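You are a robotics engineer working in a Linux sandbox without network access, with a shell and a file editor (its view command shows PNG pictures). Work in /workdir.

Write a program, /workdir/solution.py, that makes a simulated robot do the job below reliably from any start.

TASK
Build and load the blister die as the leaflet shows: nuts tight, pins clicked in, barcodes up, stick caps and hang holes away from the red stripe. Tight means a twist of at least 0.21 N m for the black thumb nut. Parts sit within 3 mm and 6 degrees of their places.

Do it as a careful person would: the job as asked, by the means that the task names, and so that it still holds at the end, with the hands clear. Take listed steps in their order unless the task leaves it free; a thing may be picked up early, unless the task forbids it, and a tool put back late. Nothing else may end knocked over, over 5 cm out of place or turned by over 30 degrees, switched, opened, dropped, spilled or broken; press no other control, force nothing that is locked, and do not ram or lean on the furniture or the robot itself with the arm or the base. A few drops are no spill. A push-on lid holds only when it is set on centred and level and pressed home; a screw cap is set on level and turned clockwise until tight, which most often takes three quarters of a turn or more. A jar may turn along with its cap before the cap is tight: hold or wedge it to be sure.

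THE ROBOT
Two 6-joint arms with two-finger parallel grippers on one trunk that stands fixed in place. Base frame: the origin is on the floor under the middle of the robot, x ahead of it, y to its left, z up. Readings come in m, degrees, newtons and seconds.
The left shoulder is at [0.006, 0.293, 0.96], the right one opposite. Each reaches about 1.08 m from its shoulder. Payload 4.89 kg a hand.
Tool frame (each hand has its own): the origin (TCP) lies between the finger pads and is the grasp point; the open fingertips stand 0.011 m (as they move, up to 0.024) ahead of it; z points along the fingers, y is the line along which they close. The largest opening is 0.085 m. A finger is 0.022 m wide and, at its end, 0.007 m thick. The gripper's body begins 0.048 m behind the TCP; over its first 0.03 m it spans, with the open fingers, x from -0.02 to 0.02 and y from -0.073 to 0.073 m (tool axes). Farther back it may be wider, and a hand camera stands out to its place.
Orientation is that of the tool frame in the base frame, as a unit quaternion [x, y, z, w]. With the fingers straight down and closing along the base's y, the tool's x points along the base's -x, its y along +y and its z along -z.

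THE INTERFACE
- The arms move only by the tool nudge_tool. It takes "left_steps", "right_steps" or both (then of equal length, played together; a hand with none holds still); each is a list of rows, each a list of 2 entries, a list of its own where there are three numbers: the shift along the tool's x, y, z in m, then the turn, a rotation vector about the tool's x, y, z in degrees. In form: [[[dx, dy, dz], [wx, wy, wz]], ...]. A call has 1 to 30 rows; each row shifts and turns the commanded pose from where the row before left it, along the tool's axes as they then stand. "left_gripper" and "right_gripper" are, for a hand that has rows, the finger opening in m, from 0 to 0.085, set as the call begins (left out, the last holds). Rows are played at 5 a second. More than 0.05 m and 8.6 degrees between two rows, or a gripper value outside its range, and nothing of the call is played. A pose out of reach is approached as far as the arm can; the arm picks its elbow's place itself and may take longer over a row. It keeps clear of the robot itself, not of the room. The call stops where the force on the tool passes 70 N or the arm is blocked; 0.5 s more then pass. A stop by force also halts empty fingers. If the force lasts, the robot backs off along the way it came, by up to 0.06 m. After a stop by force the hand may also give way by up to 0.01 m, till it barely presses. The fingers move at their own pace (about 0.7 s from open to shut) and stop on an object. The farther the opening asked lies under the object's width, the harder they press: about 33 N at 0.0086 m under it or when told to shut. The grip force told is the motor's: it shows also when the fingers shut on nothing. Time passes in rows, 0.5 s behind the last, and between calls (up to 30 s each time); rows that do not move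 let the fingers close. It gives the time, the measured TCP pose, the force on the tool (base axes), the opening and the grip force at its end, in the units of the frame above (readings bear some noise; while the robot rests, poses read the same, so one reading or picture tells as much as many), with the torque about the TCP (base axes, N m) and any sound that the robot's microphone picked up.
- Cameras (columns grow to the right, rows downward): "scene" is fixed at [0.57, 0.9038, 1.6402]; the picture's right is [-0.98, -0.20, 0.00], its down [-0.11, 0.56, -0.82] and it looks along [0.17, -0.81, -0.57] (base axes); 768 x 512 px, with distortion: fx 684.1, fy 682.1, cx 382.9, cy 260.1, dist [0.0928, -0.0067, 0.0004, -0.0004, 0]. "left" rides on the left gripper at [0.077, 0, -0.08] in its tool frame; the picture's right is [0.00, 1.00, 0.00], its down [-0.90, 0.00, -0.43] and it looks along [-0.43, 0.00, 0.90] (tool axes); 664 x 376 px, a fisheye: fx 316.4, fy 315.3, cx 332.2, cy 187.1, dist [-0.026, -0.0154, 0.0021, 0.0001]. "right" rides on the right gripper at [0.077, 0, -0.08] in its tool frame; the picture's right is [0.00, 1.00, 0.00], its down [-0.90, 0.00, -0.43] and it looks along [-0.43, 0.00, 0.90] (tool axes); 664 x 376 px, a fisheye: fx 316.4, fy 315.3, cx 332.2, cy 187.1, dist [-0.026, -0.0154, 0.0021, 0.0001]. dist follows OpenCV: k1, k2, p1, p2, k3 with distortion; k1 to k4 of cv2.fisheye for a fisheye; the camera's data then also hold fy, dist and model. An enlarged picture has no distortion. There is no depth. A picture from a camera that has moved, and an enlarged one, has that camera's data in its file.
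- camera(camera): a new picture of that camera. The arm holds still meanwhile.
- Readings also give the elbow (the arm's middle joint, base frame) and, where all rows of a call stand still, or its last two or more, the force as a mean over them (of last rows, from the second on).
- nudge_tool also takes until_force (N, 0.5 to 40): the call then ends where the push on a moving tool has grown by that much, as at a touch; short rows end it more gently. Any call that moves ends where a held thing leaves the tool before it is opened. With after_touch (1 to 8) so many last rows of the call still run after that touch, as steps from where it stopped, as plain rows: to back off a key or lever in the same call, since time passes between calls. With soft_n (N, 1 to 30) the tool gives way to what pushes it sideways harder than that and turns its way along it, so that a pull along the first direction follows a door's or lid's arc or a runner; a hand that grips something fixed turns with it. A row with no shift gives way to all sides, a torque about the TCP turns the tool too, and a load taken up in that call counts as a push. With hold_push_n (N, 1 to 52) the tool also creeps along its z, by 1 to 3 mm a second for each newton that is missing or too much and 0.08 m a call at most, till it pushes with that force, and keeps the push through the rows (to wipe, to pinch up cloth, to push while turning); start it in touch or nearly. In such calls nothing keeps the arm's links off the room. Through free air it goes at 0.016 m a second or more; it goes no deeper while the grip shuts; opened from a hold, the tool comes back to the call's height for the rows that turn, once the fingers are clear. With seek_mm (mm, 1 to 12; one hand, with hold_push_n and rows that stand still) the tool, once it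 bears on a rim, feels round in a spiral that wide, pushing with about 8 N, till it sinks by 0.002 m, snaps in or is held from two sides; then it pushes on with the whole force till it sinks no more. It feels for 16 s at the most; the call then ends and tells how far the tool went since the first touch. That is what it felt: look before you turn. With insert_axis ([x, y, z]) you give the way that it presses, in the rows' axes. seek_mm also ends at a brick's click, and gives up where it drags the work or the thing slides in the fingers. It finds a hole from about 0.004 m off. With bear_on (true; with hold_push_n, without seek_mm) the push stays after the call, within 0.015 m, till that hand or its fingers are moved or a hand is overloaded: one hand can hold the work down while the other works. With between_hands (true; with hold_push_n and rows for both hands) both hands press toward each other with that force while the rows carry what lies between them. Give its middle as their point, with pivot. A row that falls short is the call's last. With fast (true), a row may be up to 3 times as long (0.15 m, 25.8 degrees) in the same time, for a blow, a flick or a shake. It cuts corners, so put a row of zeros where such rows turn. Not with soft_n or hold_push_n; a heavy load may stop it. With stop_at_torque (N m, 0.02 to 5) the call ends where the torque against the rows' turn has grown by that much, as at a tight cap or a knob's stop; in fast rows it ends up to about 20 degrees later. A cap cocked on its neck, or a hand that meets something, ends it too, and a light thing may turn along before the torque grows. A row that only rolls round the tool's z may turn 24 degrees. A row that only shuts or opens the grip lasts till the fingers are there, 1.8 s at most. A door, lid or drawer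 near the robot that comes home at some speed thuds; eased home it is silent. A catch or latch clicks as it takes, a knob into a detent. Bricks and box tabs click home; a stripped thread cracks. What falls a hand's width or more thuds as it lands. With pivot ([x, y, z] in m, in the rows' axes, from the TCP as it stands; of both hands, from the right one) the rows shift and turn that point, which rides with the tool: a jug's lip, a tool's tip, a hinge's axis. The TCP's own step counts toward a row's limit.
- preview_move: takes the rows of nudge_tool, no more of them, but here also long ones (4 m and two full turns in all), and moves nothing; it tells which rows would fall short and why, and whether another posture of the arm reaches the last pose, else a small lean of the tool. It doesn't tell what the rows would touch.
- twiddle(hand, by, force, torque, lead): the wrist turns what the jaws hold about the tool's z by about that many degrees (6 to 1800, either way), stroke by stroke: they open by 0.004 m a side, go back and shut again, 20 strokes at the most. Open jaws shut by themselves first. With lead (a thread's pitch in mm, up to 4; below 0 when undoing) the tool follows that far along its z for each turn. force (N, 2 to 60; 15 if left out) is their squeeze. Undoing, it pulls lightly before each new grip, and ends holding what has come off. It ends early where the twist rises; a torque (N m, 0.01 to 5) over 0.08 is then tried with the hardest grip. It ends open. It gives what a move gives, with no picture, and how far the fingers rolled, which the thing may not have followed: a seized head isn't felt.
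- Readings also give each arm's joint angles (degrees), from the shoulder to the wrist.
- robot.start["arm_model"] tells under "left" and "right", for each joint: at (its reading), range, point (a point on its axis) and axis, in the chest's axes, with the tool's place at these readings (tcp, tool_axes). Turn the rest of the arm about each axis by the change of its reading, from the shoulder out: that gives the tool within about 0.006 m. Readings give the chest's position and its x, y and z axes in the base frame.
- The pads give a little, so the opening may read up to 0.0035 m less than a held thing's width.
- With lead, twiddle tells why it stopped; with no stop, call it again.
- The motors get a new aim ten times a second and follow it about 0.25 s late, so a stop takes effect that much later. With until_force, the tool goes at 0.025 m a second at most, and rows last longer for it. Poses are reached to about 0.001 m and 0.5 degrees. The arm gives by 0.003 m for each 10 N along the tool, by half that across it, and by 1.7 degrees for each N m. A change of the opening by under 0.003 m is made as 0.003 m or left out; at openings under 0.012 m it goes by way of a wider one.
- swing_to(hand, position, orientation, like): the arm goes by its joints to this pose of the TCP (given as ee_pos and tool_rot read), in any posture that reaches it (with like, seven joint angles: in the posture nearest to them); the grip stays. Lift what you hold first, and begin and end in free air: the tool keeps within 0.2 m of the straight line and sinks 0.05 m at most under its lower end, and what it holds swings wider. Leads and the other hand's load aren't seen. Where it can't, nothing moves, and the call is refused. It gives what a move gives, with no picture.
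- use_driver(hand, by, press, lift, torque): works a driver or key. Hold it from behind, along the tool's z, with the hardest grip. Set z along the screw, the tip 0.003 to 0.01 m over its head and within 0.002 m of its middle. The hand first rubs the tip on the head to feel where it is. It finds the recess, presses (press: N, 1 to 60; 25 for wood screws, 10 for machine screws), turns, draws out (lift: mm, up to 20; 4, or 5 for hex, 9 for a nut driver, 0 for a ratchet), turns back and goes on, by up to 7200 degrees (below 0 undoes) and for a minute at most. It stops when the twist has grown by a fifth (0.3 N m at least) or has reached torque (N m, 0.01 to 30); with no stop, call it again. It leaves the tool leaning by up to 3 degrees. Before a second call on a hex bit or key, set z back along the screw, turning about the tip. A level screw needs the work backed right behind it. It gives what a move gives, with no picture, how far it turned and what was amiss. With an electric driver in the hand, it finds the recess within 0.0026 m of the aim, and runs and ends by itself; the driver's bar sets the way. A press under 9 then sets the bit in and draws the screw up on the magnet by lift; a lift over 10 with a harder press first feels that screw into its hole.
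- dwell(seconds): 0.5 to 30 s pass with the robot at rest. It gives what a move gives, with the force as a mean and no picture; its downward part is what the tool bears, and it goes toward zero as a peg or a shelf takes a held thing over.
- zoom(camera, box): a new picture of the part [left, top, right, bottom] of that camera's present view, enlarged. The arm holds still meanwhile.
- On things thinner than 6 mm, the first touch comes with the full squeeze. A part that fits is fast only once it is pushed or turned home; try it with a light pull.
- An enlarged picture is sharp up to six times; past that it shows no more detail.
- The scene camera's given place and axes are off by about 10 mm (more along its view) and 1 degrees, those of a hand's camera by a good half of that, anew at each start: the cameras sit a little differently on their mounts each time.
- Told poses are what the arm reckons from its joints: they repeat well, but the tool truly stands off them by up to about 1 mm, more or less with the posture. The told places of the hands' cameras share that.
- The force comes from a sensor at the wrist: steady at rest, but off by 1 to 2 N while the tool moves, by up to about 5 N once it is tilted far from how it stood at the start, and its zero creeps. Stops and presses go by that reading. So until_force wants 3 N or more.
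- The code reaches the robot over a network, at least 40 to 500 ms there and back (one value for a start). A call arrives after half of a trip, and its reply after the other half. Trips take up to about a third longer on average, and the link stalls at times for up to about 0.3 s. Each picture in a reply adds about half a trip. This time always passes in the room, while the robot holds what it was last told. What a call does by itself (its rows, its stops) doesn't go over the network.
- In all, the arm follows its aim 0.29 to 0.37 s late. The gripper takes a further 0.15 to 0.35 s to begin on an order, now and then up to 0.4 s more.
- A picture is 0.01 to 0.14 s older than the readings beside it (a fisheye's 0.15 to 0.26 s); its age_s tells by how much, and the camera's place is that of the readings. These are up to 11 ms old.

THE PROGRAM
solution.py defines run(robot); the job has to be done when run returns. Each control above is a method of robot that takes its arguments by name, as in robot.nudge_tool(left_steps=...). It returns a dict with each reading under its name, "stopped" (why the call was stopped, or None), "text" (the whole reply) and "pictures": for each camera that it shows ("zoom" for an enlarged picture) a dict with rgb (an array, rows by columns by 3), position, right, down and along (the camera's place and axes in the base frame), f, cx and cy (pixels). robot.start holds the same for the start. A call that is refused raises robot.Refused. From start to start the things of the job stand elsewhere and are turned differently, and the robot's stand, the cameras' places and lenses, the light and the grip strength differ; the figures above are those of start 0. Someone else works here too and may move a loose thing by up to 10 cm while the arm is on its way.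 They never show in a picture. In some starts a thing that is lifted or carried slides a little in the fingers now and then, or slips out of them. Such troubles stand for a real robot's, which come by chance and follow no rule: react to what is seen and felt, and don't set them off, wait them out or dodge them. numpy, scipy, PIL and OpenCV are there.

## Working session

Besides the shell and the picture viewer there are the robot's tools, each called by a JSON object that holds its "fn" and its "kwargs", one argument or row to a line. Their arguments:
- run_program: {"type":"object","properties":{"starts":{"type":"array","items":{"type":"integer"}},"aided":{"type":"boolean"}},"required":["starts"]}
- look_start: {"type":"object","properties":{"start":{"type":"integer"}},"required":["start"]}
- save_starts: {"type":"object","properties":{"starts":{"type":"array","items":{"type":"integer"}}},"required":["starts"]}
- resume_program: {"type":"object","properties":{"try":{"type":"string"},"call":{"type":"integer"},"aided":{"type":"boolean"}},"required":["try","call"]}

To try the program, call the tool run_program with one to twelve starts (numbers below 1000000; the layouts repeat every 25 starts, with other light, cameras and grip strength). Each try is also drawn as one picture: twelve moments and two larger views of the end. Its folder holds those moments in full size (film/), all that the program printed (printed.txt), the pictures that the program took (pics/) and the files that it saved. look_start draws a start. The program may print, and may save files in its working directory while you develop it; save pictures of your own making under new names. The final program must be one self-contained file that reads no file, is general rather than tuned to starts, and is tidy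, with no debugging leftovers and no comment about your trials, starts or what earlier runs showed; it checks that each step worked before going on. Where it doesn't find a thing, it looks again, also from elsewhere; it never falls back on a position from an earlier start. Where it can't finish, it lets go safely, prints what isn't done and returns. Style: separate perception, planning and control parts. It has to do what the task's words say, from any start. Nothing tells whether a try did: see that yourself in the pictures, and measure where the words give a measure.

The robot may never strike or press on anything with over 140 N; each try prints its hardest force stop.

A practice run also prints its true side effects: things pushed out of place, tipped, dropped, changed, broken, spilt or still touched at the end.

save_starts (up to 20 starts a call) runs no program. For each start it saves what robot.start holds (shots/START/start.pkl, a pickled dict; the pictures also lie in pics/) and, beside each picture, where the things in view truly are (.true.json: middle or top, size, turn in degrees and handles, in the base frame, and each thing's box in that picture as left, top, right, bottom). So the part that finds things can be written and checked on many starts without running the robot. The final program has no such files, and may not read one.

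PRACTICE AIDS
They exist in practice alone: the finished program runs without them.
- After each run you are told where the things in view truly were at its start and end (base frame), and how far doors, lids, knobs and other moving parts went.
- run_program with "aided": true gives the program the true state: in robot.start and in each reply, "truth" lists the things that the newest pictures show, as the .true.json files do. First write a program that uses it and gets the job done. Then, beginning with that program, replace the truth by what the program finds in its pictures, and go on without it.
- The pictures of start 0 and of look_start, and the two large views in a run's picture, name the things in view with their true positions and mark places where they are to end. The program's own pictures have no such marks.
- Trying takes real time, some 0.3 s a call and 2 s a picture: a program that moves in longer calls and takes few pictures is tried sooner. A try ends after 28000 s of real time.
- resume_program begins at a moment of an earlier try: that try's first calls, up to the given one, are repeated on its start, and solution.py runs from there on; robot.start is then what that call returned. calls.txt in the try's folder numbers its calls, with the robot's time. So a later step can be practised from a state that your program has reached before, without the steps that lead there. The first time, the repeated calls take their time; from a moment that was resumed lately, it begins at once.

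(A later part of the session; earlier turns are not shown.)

{"fn": "run_program", "kwargs": {
  "starts": [39,25,27,29]
}}

```text
start 39: the program ran to its end; ended at 1069 s after 692 calls; force stops 0; side effects: none; picture: runs/017_start39/film.png
truly, at the start (base frame, m): nest board middle [0.855, 0.101, 0.765], turned -86.0 degrees; riser bar middle [0.668, 0.11, 0.752], turned 169.0 degrees; trial blister middle [0.737, -0.551, 0.755], turned -64.0 degrees; trial glue stick middle [0.794, -0.704, 0.752], turned 46.0 degrees; trial card middle [0.907, -0.461, 0.758], turned -111.0 degrees; riser bar middle [0.715, -0.057, 0.752], turned 7.0 degrees; trial blister middle [0.652, -0.753, 0.755], turned -74.0 degrees; trial glue stick middle [0.899, -0.722, 0.752], turned -174.0 degrees; trial card middle [0.937, -0.59, 0.758], turned -105.0 degrees; guide pin middle [0.646, -0.026, 0.746], turned -43.0 degrees; guide pin middle [0.648, -0.396, 0.746], turned 55.0 degrees; guide pin middle [0.885, -0.38, 0.746], turned -127.0 degrees; guide pin middle [0.599, -0.352, 0.746], turned 1.0 degrees; guide pin middle [0.903, -0.073, 0.746], turned 80.0 degrees; guide pin middle [0.769, -0.125, 0.746], turned 91.0 degrees; black thumb nut middle [0.707, -0.306, 0.748], turned 63.0 degrees
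truly, at the end (base frame, m): nest board middle [0.812, -0.25, 0.781], turned -90.0 degrees; riser bar middle [0.806, -0.354, 0.764], turned 90.0 degrees; trial blister middle [0.737, -0.551, 0.755], turned -64.0 degrees; trial glue stick middle [0.794, -0.704, 0.752], turned 46.0 degrees; trial card middle [0.907, -0.461, 0.758], turned -111.0 degrees; riser bar middle [0.806, -0.146, 0.764], turned -90.0 degrees; trial blister middle [0.652, -0.753, 0.755], turned -74.0 degrees; trial glue stick middle [0.899, -0.722, 0.752], turned -174.0 degrees; trial card middle [0.937, -0.59, 0.758], turned -105.0 degrees; guide pin middle [0.674, -0.058, 0.746], turned -134.0 degrees; guide pin middle [0.888, -0.215, 0.792], turned -32.0 degrees; guide pin middle [0.885, -0.38, 0.746], turned -127.0 degrees; guide pin middle [0.888, -0.286, 0.795], turned 170.0 degrees; guide pin middle [0.635, -0.269, 0.766], turned 177.0 degrees; guide pin middle [0.769, -0.125, 0.746], turned 91.0 degrees; black thumb nut middle [0.805, -0.146, 0.794], turned 59.0 degrees
Trying again: the fingers shut beside a guide pin
Trying again: the right arm was stopped: stopped in row 3 (right hand): the held thing left the tool; the commanded pose is now the measured one
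Trying again: no guide pin can be reached
Trying again: no guide pin can be reached
Trying again: no guide pin can be reached
Trying again: no guide pin can be reached
Trying again: no guide pin can be reached
Trying again: no guide pin can be reached
Trying again: no guide pin can be reached
Trying again: no guide pin can be reached
Trying again: no guide pin can be reached
Trying again: no guide pin can be reached
Trying again: no guide pin can be reached
Trying again: no guide pin can be reached
Trying again: no guide pin can be reached
Trying again: no guide pin can be reached
Trying again: no guide pin can be reached
Trying again: no guide pin can be reached
Trying again: no guide pin can be reached
Trying again: no guide pin can be reached
Trying again: a standing guide pin is no longer where it was seen
Trying again: no guide pin can be reached
Trying again: no guide pin can be reached
Trying again: no guide pin can be reached
Trying again: no guide pin can be reached
Trying again: no guide pin can be reached
Trying again: no guide pin can be reached
Not done: guide pin 3 of 6

start 25: the program ran to its end; ended at 1253 s after 863 calls; force stops 0; side effects: none; picture: runs/017_start25/film.png
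truly, at the start (base frame, m): nest board middle [0.942, 0.107, 0.765], turned -98.0 degrees; riser bar middle [0.671, 0.084, 0.752], turned -11.0 degrees; trial blister middle [0.755, -0.412, 0.755], turned -88.0 degrees; trial glue stick middle [0.688, -0.733, 0.752], turned 140.0 degrees; trial card middle [0.982, -0.338, 0.758], turned -78.0 degrees; riser bar middle [0.777, 0.094, 0.752], turned -168.0 degrees; trial blister middle [0.72, -0.588, 0.755], turned 18.0 degrees; trial glue stick middle [0.907, -0.65, 0.752], turned 134.0 degrees; trial card middle [0.918, -0.485, 0.758], turned -62.0 degrees; guide pin middle [0.676, -0.031, 0.746], turned 145.0 degrees; guide pin middle [0.787, -0.332, 0.746], turned 34.0 degrees; guide pin middle [0.647, -0.344, 0.746], turned 108.0 degrees; guide pin middle [0.754, -0.107, 0.746], turned -105.0 degrees; guide pin middle [0.729, -0.065, 0.746], turned 152.0 degrees; guide pin middle [0.994, -0.184, 0.746], turned 170.0 degrees; black thumb nut middle [0.797, -0.015, 0.748], turned 172.0 degrees
truly, at the end (base frame, m): nest board middle [0.862, -0.2, 0.781], turned -90.0 degrees; riser bar middle [0.855, -0.305, 0.764], turned -90.0 degrees; trial blister middle [0.755, -0.412, 0.755], turned -88.0 degrees; trial glue stick middle [0.688, -0.733, 0.752], turned 140.0 degrees; trial card middle [0.982, -0.338, 0.758], turned -78.0 degrees; riser bar middle [0.856, -0.096, 0.764], turned 90.0 degrees; trial blister middle [0.72, -0.588, 0.755], turned 18.0 degrees; trial glue stick middle [0.907, -0.65, 0.752], turned 134.0 degrees; trial card middle [0.918, -0.485, 0.758], turned -62.0 degrees; guide pin middle [0.938, -0.165, 0.792], turned 95.0 degrees; guide pin middle [0.784, -0.331, 0.746], turned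 123.0 degrees; guide pin middle [0.812, -0.2, 0.796], turned 58.0 degrees; guide pin middle [0.901, -0.2, 0.792], turned -173.0 degrees; guide pin middle [0.811, -0.272, 0.792], turned 148.0 degrees; guide pin middle [0.939, -0.237, 0.796], turned 79.0 degrees; black thumb nut middle [0.855, -0.304, 0.794], turned 140.0 degrees
Trying again: the fingers shut beside a guide pin
Trying again: a guide pin is no longer where it was seen
Trying again: no guide pin can be reached
Trying again: no guide pin can be reached
Trying again: no guide pin can be reached
Trying again: no guide pin can be reached
Trying again: no guide pin can be reached
Trying again: no guide pin can be reached
Trying again: no guide pin can be reached
Trying again: no guide pin can be reached
Trying again: no guide pin can be reached
Trying again: no guide pin can be reached
Trying again: no guide pin can be reached
Trying again: no guide pin can be reached
Not done: guide pin 6 of 6

start 27: the program ran to its end; ended at 1296 s after 850 calls; force stops 0; side effects: none; picture: runs/017_start27/film.png
truly, at the start (base frame, m): nest board middle [0.838, 0.086, 0.765], turned -97.0 degrees; riser bar middle [0.627, 0.047, 0.752], turned 23.0 degrees; trial blister middle [0.7, -0.458, 0.755], turned -92.0 degrees; trial glue stick middle [0.712, -0.603, 0.752], turned -86.0 degrees; trial card middle [0.891, -0.438, 0.758], turned -80.0 degrees; riser bar middle [0.7, 0.08, 0.752], turned 0.0 degrees; trial blister middle [0.736, -0.539, 0.755], turned -85.0 degrees; trial glue stick middle [0.795, -0.715, 0.752], turned -152.0 degrees; trial card middle [0.953, -0.59, 0.758], turned -80.0 degrees; guide pin middle [0.963, -0.122, 0.746], turned 76.0 degrees; guide pin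 middle [0.699, -0.033, 0.746], turned 75.0 degrees; guide pin middle [0.599, -0.103, 0.746], turned -130.0 degrees; guide pin middle [0.928, -0.268, 0.746], turned -27.0 degrees; guide pin middle [0.646, -0.387, 0.746], turned -50.0 degrees; guide pin middle [0.709, -0.168, 0.746], turned 155.0 degrees; black thumb nut middle [0.711, -0.105, 0.748], turned 45.0 degrees
truly, at the end (base frame, m): nest board middle [0.811, -0.25, 0.781], turned -90.0 degrees; riser bar middle [0.806, -0.146, 0.764], turned -90.0 degrees; trial blister middle [0.7, -0.458, 0.755], turned -92.0 degrees; trial glue stick middle [0.712, -0.603, 0.752], turned -86.0 degrees; trial card middle [0.891, -0.438, 0.758], turned -80.0 degrees; riser bar middle [0.805, -0.354, 0.764], turned -90.0 degrees; trial blister middle [0.736, -0.539, 0.755], turned -85.0 degrees; trial glue stick middle [0.795, -0.715, 0.752], turned -152.0 degrees; trial card middle [0.953, -0.59, 0.758], turned -80.0 degrees; guide pin middle [0.655, -0.191, 0.766], turned -147.0 degrees; guide pin middle [0.889, -0.216, 0.795], turned -56.0 degrees; guide pin middle [0.887, -0.287, 0.792], turned 77.0 degrees; guide pin middle [0.658, -0.337, 0.766], turned 70.0 degrees; guide pin middle [0.657, -0.264, 0.766], turned 180.0 degrees; guide pin middle [0.712, -0.165, 0.746], turned 148.0 degrees; black thumb nut middle [0.805, -0.146, 0.794], turned 83.0 degrees
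Trying again: the fingers shut beside a guide pin
Trying again: no guide pin can be reached
Trying again: no guide pin can be reached
Trying again: no guide pin can be reached
Trying again: no guide pin can be reached
Trying again: no guide pin can be reached
Trying again: no guide pin can be reached
Trying again: a riser bar has shifted
Trying again: a standing guide pin is no longer where it was seen
Trying again: a standing guide pin is no longer where it was seen
Trying again: a standing guide pin is no longer where it was seen
Trying again: a standing guide pin is no longer where it was seen
Trying again: a standing guide pin is no longer where it was seen
Trying again: no guide pin can be reached
Trying again: no guide pin can be reached
Trying again: no guide pin can be reached
Trying again: no guide pin can be reached
Trying again: no guide pin can be reached
Not done: guide pin 3 of 6

start 29: the program ran to its end; ended at 1183 s after 750 calls; force stops 0; side effects: none; picture: runs/017_start29/film.png
truly, at the start (base frame, m): nest board middle [0.869, 0.079, 0.765], turned -90.0 degrees; riser bar middle [0.645, 0.086, 0.752], turned -169.0 degrees; trial blister middle [0.669, -0.423, 0.755], turned 84.0 degrees; trial glue stick middle [0.895, -0.734, 0.752], turned 158.0 degrees; trial card middle [0.896, -0.498, 0.758], turned -93.0 degrees; riser bar middle [0.721, 0.136, 0.752], turned 4.0 degrees; trial blister middle [0.704, -0.557, 0.755], turned -90.0 degrees; trial glue stick middle [0.744, -0.764, 0.752], turned -162.0 degrees; trial card middle [0.879, -0.625, 0.758], turned -80.0 degrees; guide pin middle [0.583, -0.152, 0.746], turned -41.0 degrees; guide pin middle [0.652, -0.039, 0.746], turned 33.0 degrees; guide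 pin middle [0.777, -0.46, 0.746], turned -71.0 degrees; guide pin middle [0.733, -0.048, 0.746], turned 76.0 degrees; guide pin middle [0.849, -0.405, 0.746], turned 4.0 degrees; guide pin middle [0.99, -0.238, 0.746], turned -70.0 degrees; black thumb nut middle [0.707, -0.143, 0.748], turned 59.0 degrees
truly, at the end (base frame, m): nest board middle [0.811, -0.25, 0.781], turned -90.0 degrees; riser bar middle [0.805, -0.147, 0.764], turned 90.0 degrees; trial blister middle [0.669, -0.423, 0.755], turned 84.0 degrees; trial glue stick middle [0.895, -0.734, 0.752], turned 158.0 degrees; trial card middle [0.896, -0.498, 0.758], turned -93.0 degrees; riser bar middle [0.806, -0.354, 0.764], turned -90.0 degrees; trial blister middle [0.704, -0.557, 0.755], turned -90.0 degrees; trial glue stick middle [0.744, -0.764, 0.752], turned -162.0 degrees; trial card middle [0.879, -0.625, 0.758], turned -80.0 degrees; guide pin middle [0.653, -0.27, 0.758], turned -137.0 degrees; guide pin middle [0.711, -0.327, 0.746], turned -144.0 degrees; guide pin middle [0.634, -0.235, 0.758], turned 155.0 degrees; guide pin middle [0.647, -0.247, 0.758], turned 77.0 degrees; guide pin middle [0.697, -0.381, 0.746], turned -34.0 degrees; guide pin middle [0.651, -0.206, 0.758], turned -23.0 degrees; black thumb nut middle [0.805, -0.354, 0.794], turned 44.0 degrees
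Trying again: a thumb nut is no longer where it was seen
Trying again: a thumb nut is no longer where it was seen
Trying again: a thumb nut is no longer where it was seen
Trying again: a thumb nut is no longer where it was seen
Trying again: a thumb nut is no longer where it was seen
Trying again: a thumb nut is no longer where it was seen
Trying again: a thumb nut is no longer where it was seen
Not done: thumb nut 2 of 2
```

```bash
cd /workdir; ls runs | tail -5; uniq -c runs/017_start39/log.txt | cut -c6-210 | grep -v -e regrip -e 'can be reached' -e '^ *[0-9]* relay' | head -130
```

```text
016_start39
017_start25
017_start27
017_start29
017_start39
 1 survey [ 0.8057 -0.2506  0.752 ] {}
 1 take guide pin right t=97.0 pic=26 at [-160. -151.   -6.] yaw 55 lean 20 w 11.8 cost 0.2+0.7
 1   feel t=102.9 d=[0.3 0.2 0.7] r=[0.3 0.1 0. ] w=18.4 g=0.0 F=[-0.8  1.  -0.3]
 1   inhand 28 w=11.5 g=52.1 x=0.3 z=-0.0 p=0.0 (1.00) x=1.2 z=0.4 p=-1.3 (1.00)
 1   inhand 29 w=11.5 g=51.7 x=0.5 z=0.0 p=0.0 (0.94) x=1.8 z=0.8 p=-0.2 (1.00)
 1   feel t=118.2 d=[ 0.5  0.4 -0.3] r=[-0.5  0.1  0.2] w=11.5 g=51.7 F=[ 0.4 -2.9 -0.6]
 1 = rack_pin True 122.2
 1 take guide pin right t=129.8 pic=30 at [-165.  227.   -6.] yaw -43 lean 27 w 11.8 cost 0.8+0.7
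 1   feel t=138.0 d=[ 0.4 -0.7 -0. ] r=[ 0.3 -0.3  0. ] w=18.0 g=0.1 F=[ 0.8 -1.1  1.1]
 1     [139.8] w=0.0 g=41.0 ['stopped in row 1 (right hand): the held thing left the tool; the commanded pose is now the measured one']
 1 Trying again: the fingers shut beside a guide pin
 1 take guide pin right t=148.8 pic=32 at [-167.  227.   -6.] yaw -45 lean 27 w 11.8 cost 0.8+0.7
 1   feel t=157.1 d=[-0.  -0.6 -0. ] r=[-0.2  0.  -0.5] w=18.0 g=0.0 F=[ 0.1 -1.2  0. ]
 1     [161.2] w=0.0 g=41.8 ['stopped in row 3 (right hand): the held thing left the tool; the commanded pose is now the measured one']
 1 Trying again: the right arm was stopped: stopped in row 3 (right hand): the held thing left the tool; the commanded pose is now the measured one
 1 take guide pin right t=170.3 pic=34 at [-211. -103.   -6.] yaw 0 lean 10 w 11.8 cost 2.0+0.0
 1   feel t=178.5 d=[-0.3  0.4  0.3] r=[-0.   0.2 -0.2] w=18.0 g=0.1 F=[-0.6  0.   0.5]
 1   inhand 36 w=11.9 g=51.6 x=-0.5 z=0.0 p=0.0 (0.79) x=0.3 z=-2.8 p=-3.7 (0.68)
 1   inhand 37 w=11.9 g=51.5 x=-0.8 z=0.0 p=0.0 (0.45) x=0.1 z=-2.7 p=-4.3 (0.49)
 1   feel t=192.9 d=[3.3 0.8 1.1] r=[-0.2  0.7 -0.1] w=11.9 g=51.7 F=[ 5.2  0.  -1.7]
 1 = rack_pin True 197.1
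 1 take guide pin right t=202.9 pic=38 at [ 95. 172.  -6.] yaw 79 lean 0 w 11.8 cost 1.5+1.2
 1   feel t=211.1 d=[ 0.5  0.  -1.1] r=[-0.2 -0.1  0.1] w=17.6 g=0.1 F=[-0.1  0.4  0.5]
 1   inhand 40 w=11.9 g=52.2 x=-0.5 z=0.0 p=0.0 (0.71) x=-1.1 z=0.8 p=-0.3 (0.71)
 1   inhand 41 w=11.9 g=52.7 x=-0.8 z=0.0 p=0.0 (0.29) x=11.9 z=-8.5 p=15.2 (0.38)
 1   feel t=225.1 d=[-14.5  -2.1 126.7] r=[-0.2  2.8 -0.6] w=11.9 g=51.8 F=[ 6.3 -0.2 -2.9]
 1   seek t=237.9 d=[-13.5  -1.5 126.8] r=[-0.   2.2 -0.6] w=11.9 g=51.6 F=[ 5.6 -1.  -2.2]
 1     [239.4] w=18.0 g=0.1 ['heard: thud']
 1 = rack_pin True 242.1
 1 = rack_pin False 259.3
 1 = rack_pin False 278.2
 1 = rack_pin False 297.7
 1 take riser bar right t=303.7 pic=42 at [-140.  360.   12.] yaw 79 lean 0 w 24.0 cost 0.0+0.3
 1   feel t=311.9 d=[ 0.7  0.1 -0. ] r=[-0.  -0.2  0.1] w=29.9 g=0.0 F=[0.6 1.2 0.2]
 1   inhand 44 w=24.1 g=52.0 x=-0.1 z=0.0 p=0.0 (0.88) x=-0.3 z=-0.9 p=0.3 (0.96)
 1   inhand 45 w=24.1 g=51.3 x=-0.1 z=0.0 p=0.0 (0.84) x=-0.6 z=-1.0 p=0.4 (0.90)
 1   feel t=327.6 d=[ 0.4 -0.2  2.1] r=[-0.2 -0.1  0.2] w=24.1 g=51.7 F=[-0.5  0.6  1. ]
 1   seen 46 riser bar [ 0.9 -0.1  0. ] -0.2 (0.85) [ 1.2 -0.  -0.7] -0.2 (0.91)
 1 = set_riser True 332.0
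 1 take riser bar right t=336.2 pic=47 at [-92. 193.  12.] yaw 97 lean 0 w 24.0 cost 0.0+0.4
 1   feel t=344.4 d=[ 0.3 -0.4 -0.3] r=[ 0.2 -0.3 -0.2] w=29.9 g=0.0 F=[ 0.3  0.3 -1.1]
 1   inhand 49 w=24.1 g=52.2 x=0.1 z=0.0 p=0.0 (0.85) x=0.3 z=-1.0 p=0.1 (0.95)
 1   inhand 50 w=24.1 g=52.5 x=-0.0 z=-0.0 p=0.0 (0.74) x=0.3 z=-0.8 p=-1.4 (0.86)
 1   feel t=360.6 d=[-0.2 -0.1  3. ] r=[ 0.1  0.5 -0.1] w=24.1 g=51.4 F=[ 0.1  0.9 -1.4]
 1   seen 51 riser bar [-0.2  0.1  0. ] -0.4 (0.89) [-0.   0.1 -0.5] -0.3 (0.90)
 1 = set_riser True 365.0
 1 take nest board right t=368.1 pic=52 at [ 42. 351.  18.] yaw 4 lean 20 w 35.6 cost 1.0+1.4
 1   feel t=373.8 d=[-0.4  0.8  0.5] r=[0.1 0.1 0. ] w=42.1 g=0.1 F=[ 1.3  0.5 -0.1]
 1   inhand 54 w=34.9 g=51.4 x=0.4 z=0.0 p=0.0 (0.95) x=0.5 z=-0.6 p=0.3 (0.96)
 1   inhand 55 w=34.9 g=51.8 x=0.4 z=0.0 p=0.0 (0.99) x=0.5 z=-0.6 p=0.3 (0.99)
 1   feel t=388.1 d=[-0.   0.3  1.8] r=[ 0.  -0.4  0.2] w=34.9 g=52.3 F=[0.5 1.  2.5]
 1   seen 56 nest board [0.5 0.1 0. ] 0.0 (0.92) [ 0.5  0.2 -0.3] 0.0 (0.92)
 1 = set_board True 392.6
 1 take thumb nut right t=396.2 pic=57 at [-200.  329.    4.] yaw 91 lean 0 w 28.0 cost 0.0+0.0
 1   feel t=403.0 d=[ 0.1  0.4 -0.2] r=[ 0.  0. -0.] w=34.6 g=0.0 F=[0.6 1.  0.1]
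 1   inhand 59 w=27.7 g=51.5 x=-0.6 z=0.0 p=0.0 (0.92) x=0.4 z=-1.2 p=0.3 (0.94)
 1   inhand 60 w=27.7 g=51.8 x=-0.4 z=0.0 p=0.0 (0.68) x=0.6 z=-1.3 p=-3.4 (0.70)
 1   feel t=417.1 d=[0.1 0.3 2.7] r=[0.3 0.5 0.2] w=27.7 g=52.0 F=[-0.3  0.5 -0.2]
 1   feel t=429.0 d=[-0.1  0.2 -0.2] r=[-0.  -0.2  0.2] w=34.6 g=0.1 F=[ 0.1  0.9 -0.3]
 1     [482.6] w=36.0 g=0.0 ['stopped in row 14 (right hand): the held thing left the tool; the commanded pose is now the measured one']
 1   twist -0.08 roll 100 z 60.8
 1   twist 0.11 roll 88 z 60.6
 1   twist 0.1 roll 86 z 60.5
 1   twist 0.1 roll 84 z 60.4
 1   twist 0.12 roll 82 z 60.7
 1   twist 0.18 roll 80 z 60.9
 1   twist 0.17 roll 78 z 61.1
 1   twist 0.21 roll 76 z 61.3
 1   twist 0.23 roll 74 z 61.5
 1   twist 0.23 roll 72 z 61.5
 1   twist 0.3 roll 70 z 61.3
 1   seen 61 thumb nut [-0.5  0.1  0. ] 0.0 (0.58) [-0.5  0.1 -0.1] 0.0 (0.48)
 1 = screw_on_nut True 581.0
 1 take thumb nut right t=584.5 pic=62 at [-99. -56.   4.] yaw 93 lean 10 w 28.0 cost 0.5+1.6
 1   feel t=592.8 d=[0.5 0.1 0.3] r=[-0.3  0.  -0. ] w=33.8 g=0.1 F=[ 0.6  0.6 -0.7]
 1   inhand 64 w=27.7 g=51.3 x=0.3 z=0.0 p=0.0 (0.65) x=1.1 z=-0.7 p=-2.3 (0.75)
 1   inhand 65 w=27.7 g=51.6 x=0.2 z=0.0 p=0.0 (0.80) x=1.4 z=-1.0 p=-0.1 (0.78)
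 1   feel t=605.7 d=[-0.1 -0.1  5.5] r=[-0.2  0.1 -0.3] w=27.7 g=52.5 F=[0.9 1.6 0. ]
 1     [610.8] w=27.7 g=51.6 ['the right tool went since the first touch: [-0.0009, 0.0006, -0.0033]', 'stopped in row 3 (right hand): it sank and bears again, or is held from two sides; the commanded pose
 1   seek t=610.8 d=[-0.8  0.7  2.1] r=[-0.5  0.6 -0.3] w=27.7 g=51.6 F=[ 1.2  0.3 -0.1]
 1   feel t=623.2 d=[-0.1  0.1 -0.3] r=[ 0.2 -0.1  0. ] w=34.6 g=0.0 F=[ 0.8  0.1 -1. ]
 1     [668.1] w=26.6 g=1.3 ['stopped in row 12 (right hand): the held thing left the tool; the commanded pose is now the measured one']
 1   twist 0.01 roll 100 z 63.2
 1   twist 0.0 roll 100 z 60.1
 1   twist 0.17 roll 78 z 59.7
 1   twist 0.18 roll 74 z 59.6
 1   twist 0.21 roll 73 z 59.5
 1   twist 0.22 roll 70 z 59.4
 1   twist 0.32 roll 68 z 59.4
 1   twist 0.28 roll 67 z 59.3
 1   twist 0.22 roll 64 z 59.3
 1   twist 0.25 roll 63 z 59.2
 1   twist 0.2 roll 60 z 59.2
 1   twist 0.21 roll 58 z 59.3
 1   twist 0.15 roll 56 z 59.4
 1   twist 0.1 roll 52 z 59.4
 1   twist 0.26 roll 36 z 59.6
 1   twist 0.17 roll 34 z 59.6
 1   twist 0.22 roll 32 z 59.6
 1   twist 0.26 roll 30 z 59.5
 1   twist 0.22 roll 28 z 59.6
 1   twist 0.26 roll 27 z 59.6
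 1   twist 0.24 roll 24 z 59.3
 1   twist 0.15 roll 22 z 59.3
 1   twist 0.17 roll 20 z 59.5
 1   twist 0.24 roll 18 z 59.4
 1   twist 0.04 roll 16 z 59.4
 1   twist -0.12 roll 100 z 60.4
 1   twist 0.04 roll 94 z 60.3
 1   twist 0.14 roll 93 z 60.2
 1   twist 0.25 roll 91 z 60.1
 1   seen 66 thumb nut [-1.5 -0.3  0. ] 0.0 (0.70) [-1.2 -1.   1.4] 0.0 (0.73)
 1 = screw_on_nut True 960.4
 1 take standing guide pin right t=965.0 pic=67 at [-152.  -54.    0.] yaw 0 lean 0 w 11.8 cost 0.0+1.0
 1   feel t=973.2 d=[ 0.5 -0.7 -0.9] r=[ 0.3  0.1 -0.1] w=18.0 g=0.0 F=[ 0.9  0.4 -1.1]
 1   inhand 69 w=11.9 g=51.7 x=-0.7 z=0.0 p=0.0 (1.00) x=-0.2 z=-1.1 p=1.9 (1.00)
 1   inhand 70 w=11.9 g=52.3 x=-0.8 z=0.0 p=0.0 (1.00) x=-0.3 z=-0.8 p=0.2 (1.00)
 1   feel t=986.0 d=[0.6 0.1 7.6] r=[ 0.3 -0.5  0.2] w=11.9 g=51.7 F=[ 0.4  0.9 -0.4]
 1     [993.9] w=11.5 g=51.6 ['the right tool went since the first touch: [0.0009, 0.0009, -0.0086]', 'stopped in row 3 (right hand): it sank and bears again, or is held from two sides; the commanded pose 
 1   seek t=993.9 d=[ 1.5  1.2 -1.7] r=[-1.4  0.5  0. ] w=11.5 g=51.6 F=[-4.7 -0.5  2. ]
 1   seen 71 standing guide pin [2.6 0.6 0. ] 0.0 (0.85) [0.9 0.4 4.1] 0.0 (0.87)
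 1 = click_in_pin True 998.3
 1 Trying again: a standing guide pin is no longer where it was seen
 1 take standing guide pin right t=1008.2 pic=74 at [-153.  -90.    0.] yaw 0 lean 0 w 11.8 cost 0.0+1.0
 1   feel t=1016.5 d=[ 0.1 -0.4 -0.1] r=[ 0.1 -0.1  0. ] w=18.0 g=0.0 F=[ 0.5  0.  -0.8]
 1   inhand 76 w=11.9 g=52.2 x=-0.0 z=0.0 p=0.0 (1.00) x=0.2 z=-0.6 p=1.5 (1.00)
 1   inhand 77 w=11.9 g=51.2 x=-0.0 z=0.0 p=0.0 (1.00) x=0.6 z=-1.1 p=1.5 (1.00)
 1   feel t=1029.8 d=[-0.1  0.5  6.2] r=[ 0.2 -0.2 -0.2] w=11.9 g=51.9 F=[ 0.5  1.  -0.7]
 1     [1038.8] w=11.5 g=51.4 ['the right tool went since the first touch: [0.0006, -0.0007, -0.0083]', 'heard: snap', 'stopped in row 3 (right hand): it sank and bears again, or is held from two sides; th
 1   seek t=1038.8 d=[ 1.   0.1 -2.7] r=[ 1.5 -0.2  0.3] w=11.5 g=51.4 F=[-1.8  0.3  2.7]
```

```bash
cd /workdir; for s in 25 27 29; do echo == $s; awk '/take thumb nut/{f=1} /take standing/{f=0} f' runs/017_start$s/log.txt | grep -v -e inhand -e ' feel' | sed -e 's/  twist \(.*\) roll \(.*\) z .*/T\1@\2/' -e 's/  regrip \(.*\) \(.*\) z \(.*\)/R\1,\2,z\3/' | cut -c1-120 | tr '\n' ' ' | sed 's/take/\ntake/g' | cut -c1-1500; echo; done
```

```text
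== 25

take thumb nut right t=445.6 pic=73 at [-58. 185.   4.] yaw 67 lean 0 w 28.0 cost 0.0+0.0 R27.6,20.1,z69.5 R27.6,20.3,z68.1 R27.6,20.1,z66.3 R27.6,19.6,z65.0 R27.6,19.9,z64.0 R27.6,20.4,z61.8 R27.6,20.2,z60.9 R27.6,19.8,z59.7 R26.8,33.4,z59.6 T-0.04@100 T0.12@80 T0.14@76 T0.13@74 T0.19@73 T0.15@70 T0.13@66 T0.09@64 T0.11@42 T0.13@41 T0.14@38 T0.11@37 T0.09@34 T0.16@30 T0.17@10 R27.6,20.0,z59.4 R26.8,34.2,z59.4 T0.04@100 T0.15@99 T0.18@97 T0.16@95 T0.16@67 T0.2@65 T0.18@33 T0.19@31 R27.2,20.0,z59.4 R27.2,34.7,z59.3 T-0.17@100 T-0.04@98 T0.03@97 T0.12@95 T0.18@93   seen 77 thumb nut [-0.5  0.2  0. ] 0.0 (0.59) [-0.5 -0.2  0.8] 0.0 (0.59) = screw_on_nut True 810.1 
take thumb nut right t=817.1 pic=78 at [191. 114.   4.] yaw -173 lean 40 w 28.0 cost 2.0+1.9 R27.2,2.5,z68.8 R26.8,3.3,z67.2 R27.2,3.4,z65.7 R27.2,3.2,z64.0 R27.2,3.6,z63.2 R27.2,3.4,z61.4 R27.2,2.9,z60.3 R27.2,2.9,z58.8 R27.2,33.8,z58.8 T-0.13@101 T-0.02@99 T0.03@97 T0.05@95 T0.06@93 T0.08@91 T0.11@89 T0.13@87 T0.13@85 T0.19@84 T0.15@81 T0.11@79 T0.15@77 T0.12@75 T0.05@73 T0.11@71 T0.02@67 T0.05@55 T0.18@53 T0.14@52 T0.2@49   seen 82 thumb nut [-0.1 -0.4  0. ] 0.0 (0.69) [ 0.1  0.  -0.9] 0.0 (0.69) = screw_on_nut True 1045.7 

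== 27

take thumb nut right t=493.6 pic=70 at [-154.  157.    4.] yaw 91 lean 0 w 28.0 cost 0.0+0.0 R27.6,17.5,z69.6 R27.6,16.7,z67.7 R27.6,17.0,z66.5 R27.6,17.3,z65.0 R27.6,17.3,z63.8 R27.6,16.8,z62.2 R27.6,16.9,z60.7 R27.6,16.9,z59.7 R27.2,37.0,z59.3 T0.01@102 T0.12@82 T0.14@76 T0.19@74 T0.23@72 T0.2@70 T0.24@68 T0.21@66 T0.25@64 T0.25@62 T0.1@56 T0.22@38 T0.33@36 T0.21@32 T0.21@30 T0.24@28 T0.24@26 T0.16@24 R27.2,37.1,z59.1 R27.2,37.8,z59.3 T-0.08@100 T0.05@99 T0.13@97 T0.18@95 T0.23@93 T0.24@91 T0.23@89 T0.2@87 T0.15@83 T0.13@81 T0.07@79 T0.09@77 T0.09@65 T0.14@63 T0.24@61 T0.29@59   seen 74 thumb nut [-0.5  0.2  0. ] 0.0 (0.58) [-1.1 -0.6  1.9] 0.0 (0.58) = screw_on_nut True 837.8 
take thumb nut right t=841.3 pic=75 at [-94. 145.   4.] yaw 63 lean 0 w 28.0 cost 0.0+0.2 R27.2,3.5,z68.7 R27.2,3.5,z67.5 R27.2,3.6,z66.0 R26.7,3.4,z64.4 R27.2,3.7,z63.0 R27.2,3.0,z61.7 R27.2,16.7,z60.6 R27.2,36.3,z59.0 R27.2,37.4,z59.1 T-0.07@102 T0.13@96 T0.14@94 T0.19@92 T0.22@90 T0.24@88 T0.24@86 T0.24@84 T0.17@82 T0.18@80 T0.2@78 T0.15@76 T0.09@74 T0.13@72 T-0.01@60 T0.11@58 T0.2@56 T0.27@54   seen 79 thumb nut [-0.9 -0.1  0. ] 0.0 (0.67) [-0.8  0.  -0.4] 0.0 (0.67) = screw_on_nut True 1063.8 Trying again: a standing guide pin is no longer where it was seen Trying again: a standing guide pin is no longer where it was seen 

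== 29

take thumb nut right t=506.1 pic=69 at [ 90. 133.   4.] yaw -166 lean 0 w 28.0 cost 0.0+1.0 Trying again: a thumb nut is no longer where it was seen 
take thumb nut right t=519.6 pic=72 at [-98. 107.   4.] yaw 94 lean 10 w 28.0 cost 0.5+0.9     [548.2] w=27.2 g=35.6 ['the right tool went since the first touch: [-0.0013, 0.0, -0.0034]', 'stopped in row 3 (righ   seek t=548.2 d=[-1.5  0.3  2.3] r=[0.1 0.1 0. ] w=27.2 g=35.6 F=[1.2 0.4 0.6] R27.2,2.8,z68.5 R26.8,3.4,z67.3 R26.8,3.1,z65.7 R26.8,3.2,z64.4 R27.2,3.7,z63.0 R26.8,3.4,z61.5 R26.8,3.3,z59.5 R26.8,2.9,z58.4 R27.2,36.4,z58.4 T0.07@101 T0.16@85 T0.15@57 T0.24@55 T0.18@53 T0.2@51 T0.16@49 T0.06@41 T0.1@23 T0.36@19 T0.29@17 T0.12@15 T0.25@13 R27.6,18.5,z58.0 R27.6,36.9,z58.0 T0.08@101 T0.12@79 T0.2@77 T0.22@75 T0.25@73 T0.17@45 T0.19@43 T0.27@41 T0.22@39 T0.11@37 T0.18@35 T0.11@31 R27.6,18.4,z57.8 R26.8,37.2,z57.8 T0.07@101 T0.25@99 T0.25@97 T0.23@95 T0.12@91 T0.22@67 T0.24@65 T0.21@63 T0.18@61 T0.26@59 T0.23@57 T0.14@55 T0.09@37 T0.23@35 T0.16@33 T0.31@31 T0.24@29 T0.17@27 T0.17@19 R27.2,2.1,z57.9 R27.2,36.5,z58.0 T-0.09@101 T-0.06@97 T0.09@95 T0.21@93 T0.26@91   seen 76 thumb nut [-1.1  0.1  0. ] -0.0 (0.52) [-1.2 -0.8  2. ] -0.0 (0.52) = screw_on_nut True 1082.6 search thumb nut pic 76 
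take thumb nut right t=1090.3 pic=78 at [ 90. 133.   4.] yaw 89 lean 0 w 28.0 cost 0.0+1.0 Trying again: a thumb nut is no longer where it was seen search thumb nut pic 80 
take thumb nut right t=1109.3 pic=82 at [ 90. 133.   4.] yaw 101 lean 0 w 28.0 cost 0.0+1.3 Trying again: a thumb nut is no longer where it was seen 
take thumb nut right t=1122.9 pic=85 at [ 90. 133.   4.] yaw 175 lean 0 w 28.0 cost 0.0+1.4 Trying again: a thumb nut is no longer where it was seen 
take thumb nut right t=1132.8 pic=88 at [ 90. 133.   4.] yaw 175 lean 0 w 28.0 cost 0.0+1.3 Trying again: a thumb nut is no longer where it was seen search thumb nut pic 90 
take thumb nut right t=1152.0 pic=92 at [ 90. 133.   4.] yaw -177 lean 0 w 28.0 cost 0.0+1.0 Trying again: a thumb nut is no longer where it was seen search thumb nut pic 94 
take thumb nut right t=1170.3 pic=96 at [ 90. 133.   4.] yaw -164 lean 0 w 28.0 cost 0.0+0.8 Trying again: a thumb nut is no longer where it was seen = screw_on_nut False 1178.8 Not done: thumb nut 2 of 2 
```

```bash
cd /workdir; for s in 25 27 29; do echo == $s; awk '/take riser/{exit} 1' runs/017_start$s/log.txt | grep -v -e 'can be reached' -e '^relay' -e '^= '| cut -c1-150 ; done; grep -n -B3 -A3 ' 225.1' runs/017_start39/calls.txt | cut -c1-200
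```

```text
== 25
survey [ 0.855  -0.2007  0.752 ] {}
take guide pin right t=90.5 pic=26 at [144.  15.  -6.] yaw 170 lean 20 w 11.8 cost 0.2+0.1
  feel t=95.8 d=[-0.1  0.1  0.2] r=[-0.2 -0.3 -0.1] w=18.0 g=0.1 F=[-0.1  1.   0.4]
  inhand 28 w=11.2 g=35.0 x=0.3 z=0.0 p=0.0 (0.90) x=-2.9 z=-1.6 p=1.9 (0.95)
  inhand 29 w=11.2 g=35.8 x=0.3 z=-0.0 p=0.0 (0.90) x=-2.3 z=-1.3 p=1.4 (0.90)
  feel t=110.1 d=[0.4 0.4 0.1] r=[-0.1 -0.2 -0.3] w=11.2 g=34.9 F=[ 0.7 -1.3 -0.7]
take guide pin right t=120.3 pic=30 at [-175.  167.   -6.] yaw 146 lean 20 w 11.8 cost 0.2+0.3
  feel t=128.0 d=[-0.2  0.2  0.3] r=[-0.1  0.  -0.2] w=18.0 g=0.1 F=[-0.2  0.8  0.5]
  inhand 32 w=11.2 g=34.9 x=-0.4 z=0.0 p=0.0 (0.80) x=-3.3 z=-1.4 p=2.5 (0.85)
  inhand 33 w=11.2 g=34.8 x=-0.1 z=0.0 p=0.0 (0.85) x=-2.8 z=-1.2 p=2.9 (0.90)
  feel t=142.4 d=[-0.2 -0.  -0.2] r=[-0.1 -0.1 -0.2] w=11.2 g=35.0 F=[ 1.1 -1.5 -0.5]
take guide pin right t=152.2 pic=34 at [-122.  133.   -6.] yaw 152 lean 15 w 11.8 cost 0.0+0.3
  feel t=156.6 d=[ 0.  -0.3 -0.1] r=[-0.  -0.1  0.1] w=18.0 g=0.0 F=[-0.3  0.5 -0.4]
  inhand 36 w=11.6 g=34.8 x=-0.6 z=0.0 p=0.0 (0.76) x=-1.3 z=-0.3 p=1.2 (0.73)
  inhand 37 w=11.6 g=35.4 x=-0.8 z=0.0 p=0.0 (1.00) x=-1.0 z=0.0 p=1.0 (0.95)
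  feel t=172.7 d=[ 0.2  0.6 -0.2] r=[ 0.3 -0.2 -0.5] w=11.6 g=34.3 F=[ 0.5  1.1 -1.3]
take guide pin right t=185.8 pic=38 at [-207. -148.   -6.] yaw 109 lean 20 w 11.8 cost 0.2+0.4
  feel t=193.5 d=[-0.8  0.4 -0.1] r=[ 0.4 -0.  -0.2] w=17.2 g=0.0 F=[ 0.5  0.1 -0.5]
  inhand 40 w=11.2 g=35.0 x=-0.2 z=0.0 p=0.0 (0.95) x=-2.5 z=-1.1 p=1.8 (0.95)
  inhand 41 w=11.2 g=34.4 x=-0.1 z=-0.0 p=0.0 (0.85) x=-2.6 z=-1.1 p=2.6 (0.95)
  feel t=208.7 d=[ 0.1 -0.4  0.7] r=[0.5 0.2 0. ] w=11.2 g=34.8 F=[ 0.9 -1.5 -1. ]
take guide pin right t=220.5 pic=42 at [ -73. -134.   -6.] yaw 34 lean 8 w 26.8 cost 5.4+3.4
  feel t=228.5 d=[-0.  -0.5 -0.3] r=[-0.2  0.  -0.1] w=33.2 g=0.2 F=[ 0.5 -0.2  0. ]
Trying again: the fingers shut beside a guide pin
take guide pin right t=240.4 pic=44 at [-99.  99.  -6.] yaw -106 lean 0 w 26.8 cost 4.0+0.2
  feel t=248.3 d=[0.4 0.1 0.2] r=[-0.  -0.2 -0.3] w=33.2 g=0.1 F=[ 0.6 -0.4 -0.1]
  inhand 46 w=27.2 g=34.2 x=0.1 z=0.0 p=0.0 (0.81) x=0.2 z=-0.6 p=-1.1 (0.76)
  inhand 47 w=27.2 g=34.1 x=0.1 z=0.0 p=0.0 (0.98) x=0.1 z=-0.1 p=-0.3 (0.95)
  feel t=262.2 d=[-0.4  0.5 -0.1] r=[ 0.2 -0.3 -0.2] w=26.8 g=34.7 F=[ 0.5 -0.3  0.9]
Trying again: a guide pin is no longer where it was seen
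take guide pin right t=277.3 pic=50 at [-156.  197.   -6.] yaw -59 lean 15 w 11.8 cost 0.0+0.6
  feel t=285.0 d=[0.5 0.2 0.4] r=[ 0.2 -0.3 -0.2] w=18.0 g=0.1 F=[0.7 0.4 0.8]
  inhand 52 w=11.2 g=35.3 x=-0.6 z=0.0 p=0.0 (0.62) x=-3.1 z=-1.0 p=6.2 (0.50)
  inhand 53 w=11.2 g=34.5 x=-0.6 z=0.0 p=0.0 (0.90) x=-0.9 z=-0.1 p=0.9 (0.95)
  feel t=298.7 d=[-0.2 -0.1  0.2] r=[ 0.3  0.2 -0.2] w=11.2 g=34.9 F=[-0.6  1.6 -0.5]
== 27
survey [ 0.8058 -0.2497  0.752 ] {}
take guide pin right t=92.7 pic=26 at [-203.  152.   -6.] yaw -130 lean 20 w 11.8 cost 0.2+0.2
  feel t=100.6 d=[ 0.2 -0.3  0.4] r=[-0.1 -0.2 -0.1] w=17.2 g=0.2 F=[0.2 1.  1.5]
  inhand 28 w=11.6 g=37.6 x=-0.5 z=-0.0 p=0.0 (0.91) x=-2.1 z=-0.8 p=1.3 (0.91)
  inhand 29 w=11.6 g=37.8 x=-0.2 z=-0.0 p=0.0 (0.96) x=-4.0 z=-2.0 p=2.7 (0.96)
  feel t=114.4 d=[-0.1 -0.6 -0.4] r=[ 0.2 -0.1 -0. ] w=11.2 g=37.7 F=[-2.3  1.2 -0.6]
take guide pin right t=124.6 pic=30 at [118. -15.  -6.] yaw -27 lean 0 w 11.8 cost 1.5+0.2
  feel t=132.6 d=[-0.1 -0.  -0.2] r=[-0.3  0.2 -0. ] w=17.6 g=0.1 F=[ 0.1 -0.4  0.1]
  inhand 32 w=12.0 g=38.1 x=0.0 z=0.0 p=0.0 (0.66) x=0.5 z=-0.9 p=-2.2 (0.68)
  inhand 33 w=12.0 g=37.4 x=0.0 z=0.0 p=0.0 (0.39) x=1.1 z=-1.6 p=-0.5 (0.39)
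  feel t=145.3 d=[  6.3   3.1 123.3] r=[-0.2  1.9 -0.6] w=12.0 g=38.3 F=[-1.2  5.2  2.6]
  seek t=158.0 d=[  8.1   3.4 122.3] r=[-0.2  1.9 -0.6] w=12.0 g=37.9 F=[-1.4  4.9  2.3]
    [159.9] w=17.2 g=0.1 ['heard: thud']
take guide pin right t=167.7 pic=34 at [-162. -132.   -6.] yaw -50 lean 0 w 11.8 cost 1.5+0.2
  feel t=173.2 d=[-0.8  0.   0.5] r=[0.  0.  0.1] w=17.2 g=0.0 F=[ 0.1 -0.1  0.5]
  inhand 36 w=12.0 g=37.8 x=0.2 z=0.0 p=0.0 (0.63) x=1.8 z=-2.6 p=-1.8 (0.59)
  inhand 37 w=12.0 g=37.7 x=0.2 z=0.0 p=0.0 (0.39) x=1.5 z=-1.9 p=-0.7 (0.39)
  feel t=186.5 d=[ 6.6  3.3 96.4] r=[-0.   2.2 -0.8] w=12.0 g=38.0 F=[-1.5  4.9  2.6]
  seek t=199.2 d=[ 7.7  3.7 95.4] r=[-0.   2.2 -0.6] w=12.0 g=37.8 F=[-1.   5.3  2.7]
take guide pin right t=208.8 pic=38 at [-108.  212.   -6.] yaw 76 lean 0 w 11.8 cost 1.5+0.3
  feel t=216.8 d=[ 0.7 -0.  -0.6] r=[-0.1  0.1  0. ] w=17.6 g=0.0 F=[ 0.  -0.5  0.1]
  inhand 40 w=12.0 g=37.8 x=0.0 z=0.0 p=0.0 (0.54) x=-0.2 z=0.4 p=0.4 (0.53)
  inhand 41 w=12.0 g=37.8 x=0.1 z=0.0 p=0.0 (0.39) x=1.1 z=-1.6 p=-0.6 (0.39)
  feel t=230.4 d=[ 5.4  3.7 61.6] r=[ 0.2  1.5 -0.9] w=12.0 g=37.8 F=[-1.8  5.2  2.2]
  seek t=243.1 d=[ 6.   4.5 58.7] r=[ 0.2  1.5 -0.9] w=12.0 g=37.8 F=[-1.3  4.9  2.3]
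take guide pin right t=254.2 pic=42 at [-94.  87.  -6.] yaw -116 lean 20 w 26.8 cost 5.0+1.8
  feel t=262.3 d=[ 0.2 -0.2  0.4] r=[ 0.3 -0.2 -0.2] w=33.2 g=0.0 F=[ 0.2 -0.6  0.5]
Trying again: the fingers shut beside a guide pin
take guide pin right t=281.1 pic=45 at [156. 123.  -6.] yaw 77 lean 28 w 11.8 cost 2.4+0.4
  feel t=289.0 d=[ 0.3  0.  -0.4] r=[ 0.3 -0.1  0.4] w=17.6 g=0.1 F=[0.2 0.8 2. ]
  inhand 47 w=12.0 g=37.7 x=0.5 z=0.0 p=0.0 (0.71) x=-1.6 z=1.1 p=0.2 (0.71)
  inhand 48 w=12.0 g=37.7 x=0.1 z=-0.0 p=0.0 (0.48) x=-7.1 z=4.1 p=1.3 (0.39)
  feel t=302.7 d=[0.  0.2 0.1] r=[ 0.  -0.4  0.2] w=12.0 g=37.8 F=[0.3 0.7 1.7]
take guide pin right t=309.3 pic=49 at [-123.  198.   -6.] yaw 30 lean 0 w 11.8 cost 1.5+0.1
  feel t=317.2 d=[-0.2  0.2 -0.2] r=[-0.1 -0.3 -0.1] w=17.6 g=0.0 F=[ 0.4 -0.3  0.7]
  inhand 51 w=11.6 g=38.1 x=-0.0 z=0.0 p=0.0 (0.77) x=0.5 z=-1.2 p=-2.8 (0.75)
  inhand 52 w=11.6 g=37.8 x=-0.3 z=-0.0 p=0.0 (0.36) x=0.5 z=-0.7 p=1.9 (0.38)
  feel t=330.9 d=[ 4.5  3.1 20.1] r=[ 0.2  1.1 -0.2] w=11.6 g=37.8 F=[-1.3  5.4  2.6]
  seek t=343.6 d=[ 5.1  4.  13. ] r=[ 0.3  1.1 -0.3] w=11.6 g=37.3 F=[-0.9  4.9  2.3]
== 29
survey [ 0.8045 -0.2504  0.752 ] {}
take guide pin right t=98.7 pic=26 at [-157.  208.   -6.] yaw 33 lean 0 w 11.8 cost 1.5+0.1
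  feel t=105.1 d=[ 0.2 -0.  -0.6] r=[ 0.   0.  -0.3] w=17.5 g=0.1 F=[ 0.3 -0.7  0.3]
  inhand 28 w=12.0 g=36.8 x=0.7 z=0.0 p=0.0 (0.57) x=2.0 z=-1.3 p=2.4 (0.62)
  inhand 29 w=12.0 g=36.6 x=0.4 z=-0.0 p=0.0 (0.35) x=1.2 z=-1.3 p=-0.1 (0.35)
  feel t=119.0 d=[  7.    2.5 138.3] r=[ 0.1  2.1 -0.4] w=12.0 g=37.0 F=[ 0.3 -1.   1.1]
  seek t=131.8 d=[  7.8   2.2 138.5] r=[ 0.1  2.3 -0.4] w=12.0 g=36.7 F=[-0.1 -1.1  0.9]
    [133.4] w=17.5 g=0.0 ['heard: thud']
take guide pin right t=140.8 pic=30 at [  37. -156.   -6.] yaw 4 lean 0 w 11.8 cost 1.5+0.1
  feel t=147.2 d=[-0.3  0.1 -1. ] r=[-0.   0.1  0.1] w=17.5 g=0.0 F=[-0.2 -0.2  0. ]
  inhand 32 w=12.0 g=36.8 x=0.3 z=0.0 p=0.0 (0.53) x=0.7 z=0.6 p=4.7 (0.58)
  inhand 33 w=12.0 g=36.8 x=0.2 z=-0.0 p=0.0 (0.38) x=1.2 z=-1.5 p=-0.2 (0.35)
  feel t=161.1 d=[  6.2   2.  124.6] r=[-0.   1.8 -0.3] w=12.0 g=36.8 F=[-0.1 -1.6  0.8]
  seek t=173.9 d=[  7.6   2.8 124.6] r=[-0.1  1.8 -0.4] w=12.0 g=36.5 F=[-0.4 -1.4  0.6]
    [176.0] w=17.2 g=0.1 ['heard: thud']
take guide pin right t=183.5 pic=34 at [-226.  103.   -6.] yaw -41 lean 0 w 11.8 cost 1.5+0.3
  feel t=192.3 d=[0.  0.2 0.5] r=[-0.2 -0.3 -0.1] w=17.2 g=0.1 F=[ 0.1 -0.4  0.1]
  inhand 36 w=12.0 g=36.8 x=0.1 z=-0.0 p=0.0 (0.56) x=0.5 z=0.4 p=4.1 (0.59)
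  inhand 37 w=12.0 g=36.8 x=-0.1 z=0.0 p=0.0 (0.36) x=16.1 z=-17.9 p=11.6 (0.43)
  feel t=206.4 d=[  6.8   3.7 102. ] r=[ 0.1  1.8 -0.9] w=12.0 g=36.8 F=[-0.3 -1.6  1. ]
  seek t=219.3 d=[  7.7   4.5 101.1] r=[ 0.1  1.8 -0.7] w=12.0 g=36.7 F=[-0.2 -1.4  0.8]
take guide pin right t=229.4 pic=38 at [-73. 197.  -6.] yaw 77 lean 20 w 11.8 cost 0.2+0.7
  feel t=238.3 d=[ 0.3 -0.2 -0.1] r=[0.  0.3 0. ] w=17.5 g=0.1 F=[ 0.6 -0.3 -0.1]
  inhand 40 w=11.6 g=37.1 x=0.8 z=0.0 p=0.0 (0.81) x=-3.1 z=-2.2 p=3.8 (0.88)
  inhand 41 w=11.6 g=36.6 x=0.9 z=-0.0 p=0.0 (0.90) x=-2.2 z=-1.7 p=3.6 (0.88)
  feel t=255.7 d=[ 0.2  0.5 -0.2] r=[-0.1  0.3  0. ] w=11.6 g=36.6 F=[ 0.9 -1.6 -1.8]
take guide pin right t=264.6 pic=42 at [ -31. -205.   -6.] yaw -70 lean 20 w 11.8 cost 0.2+0.7
  feel t=273.5 d=[1.  0.  0.5] r=[0.1 0.  0.3] w=17.9 g=0.1 F=[-1.2  0.3  0.5]
  inhand 44 w=10.8 g=37.0 x=-0.3 z=0.0 p=0.0 (0.90) x=-3.4 z=-1.7 p=3.6 (0.91)
  inhand 45 w=10.8 g=36.9 x=-0.2 z=0.0 p=0.0 (0.85) x=-2.8 z=-1.3 p=3.4 (0.83)
  feel t=288.9 d=[ 0.7 -0.5  5.1] r=[-0.1 -0.1  0.1] w=10.8 g=36.3 F=[ 0.5 -1.5 -2.4]
    [301.3] w=0.0 g=28.6 ['the right tool went since the first touch: [0.0, -0.0005, -0.0018]', 'stopped in row 3 (right hand): the held thing left th
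  seek t=301.3 d=[ 0.6 -0.8 -2.8] r=[-0.7  0.8 -0.3] w=0.0 g=28.6 F=[ 1.3 -1.  -0.6]
take guide pin right t=311.2 pic=46 at [183.  16.  -6.] yaw -71 lean 10 w 26.8 cost 3.5+0.3
  feel t=320.2 d=[ 0.4 -0.1 -0.3] r=[ 0.3  0.3 -0. ] w=32.8 g=0.1 F=[-0.1 -0.2  0.6]
  inhand 48 w=26.8 g=29.4 x=0.4 z=0.0 p=0.0 (0.89) x=0.4 z=0.6 p=0.3 (0.98)
  inhand 49 w=26.8 g=30.1 x=0.4 z=0.0 p=0.0 (0.98) x=0.5 z=0.4 p=-1.1 (1.00)
  feel t=335.6 d=[0.7 0.3 0.6] r=[ 0.2 -0.4  0.1] w=26.8 g=29.4 F=[ 0.4 -0.4  0. ]
take guide pin right t=344.2 pic=50 at [-154.  203.   -6.] yaw -119 lean 20 w 11.8 cost 0.2+0.2
  feel t=353.1 d=[ 0.3  0.3 -0.2] r=[ 0.1 -0.2  0.3] w=17.9 g=0.0 F=[-0.4  0.3  0.7]
  inhand 52 w=11.6 g=36.6 x=-0.5 z=0.0 p=0.0 (0.95) x=-3.8 z=-2.0 p=2.7 (0.88)
  inhand 53 w=11.6 g=36.6 x=-0.3 z=0.0 p=0.0 (0.95) x=-4.0 z=-1.9 p=4.5 (0.88)
  feel t=368.1 d=[-0.4  0.1  6.7] r=[-0.5  0.2 -0. ] w=11.6 g=36.5 F=[ 0.9 -1.5 -1. ]
    [380.4] w=0.0 g=29.7 ['the right tool went since the first touch: [-0.0003, 0.0009, -0.0025]', 'stopped in row 3 (right hand): the held thing left
  seek t=380.4 d=[-0.6  1.4  4.3] r=[-0.6  0.3  0.8] w=0.0 g=29.7 F=[ 1.3 -1.8 -1.8]
144-144 221.9 s nudge_tool
145-145 222.8 s nudge_tool
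146-146 223.8 s nudge_tool
147:147 225.1 s nudge_tool
148-148 237.9 s nudge_tool
149-149 239.4 s nudge_tool
150-150 240.5 s nudge_tool
```

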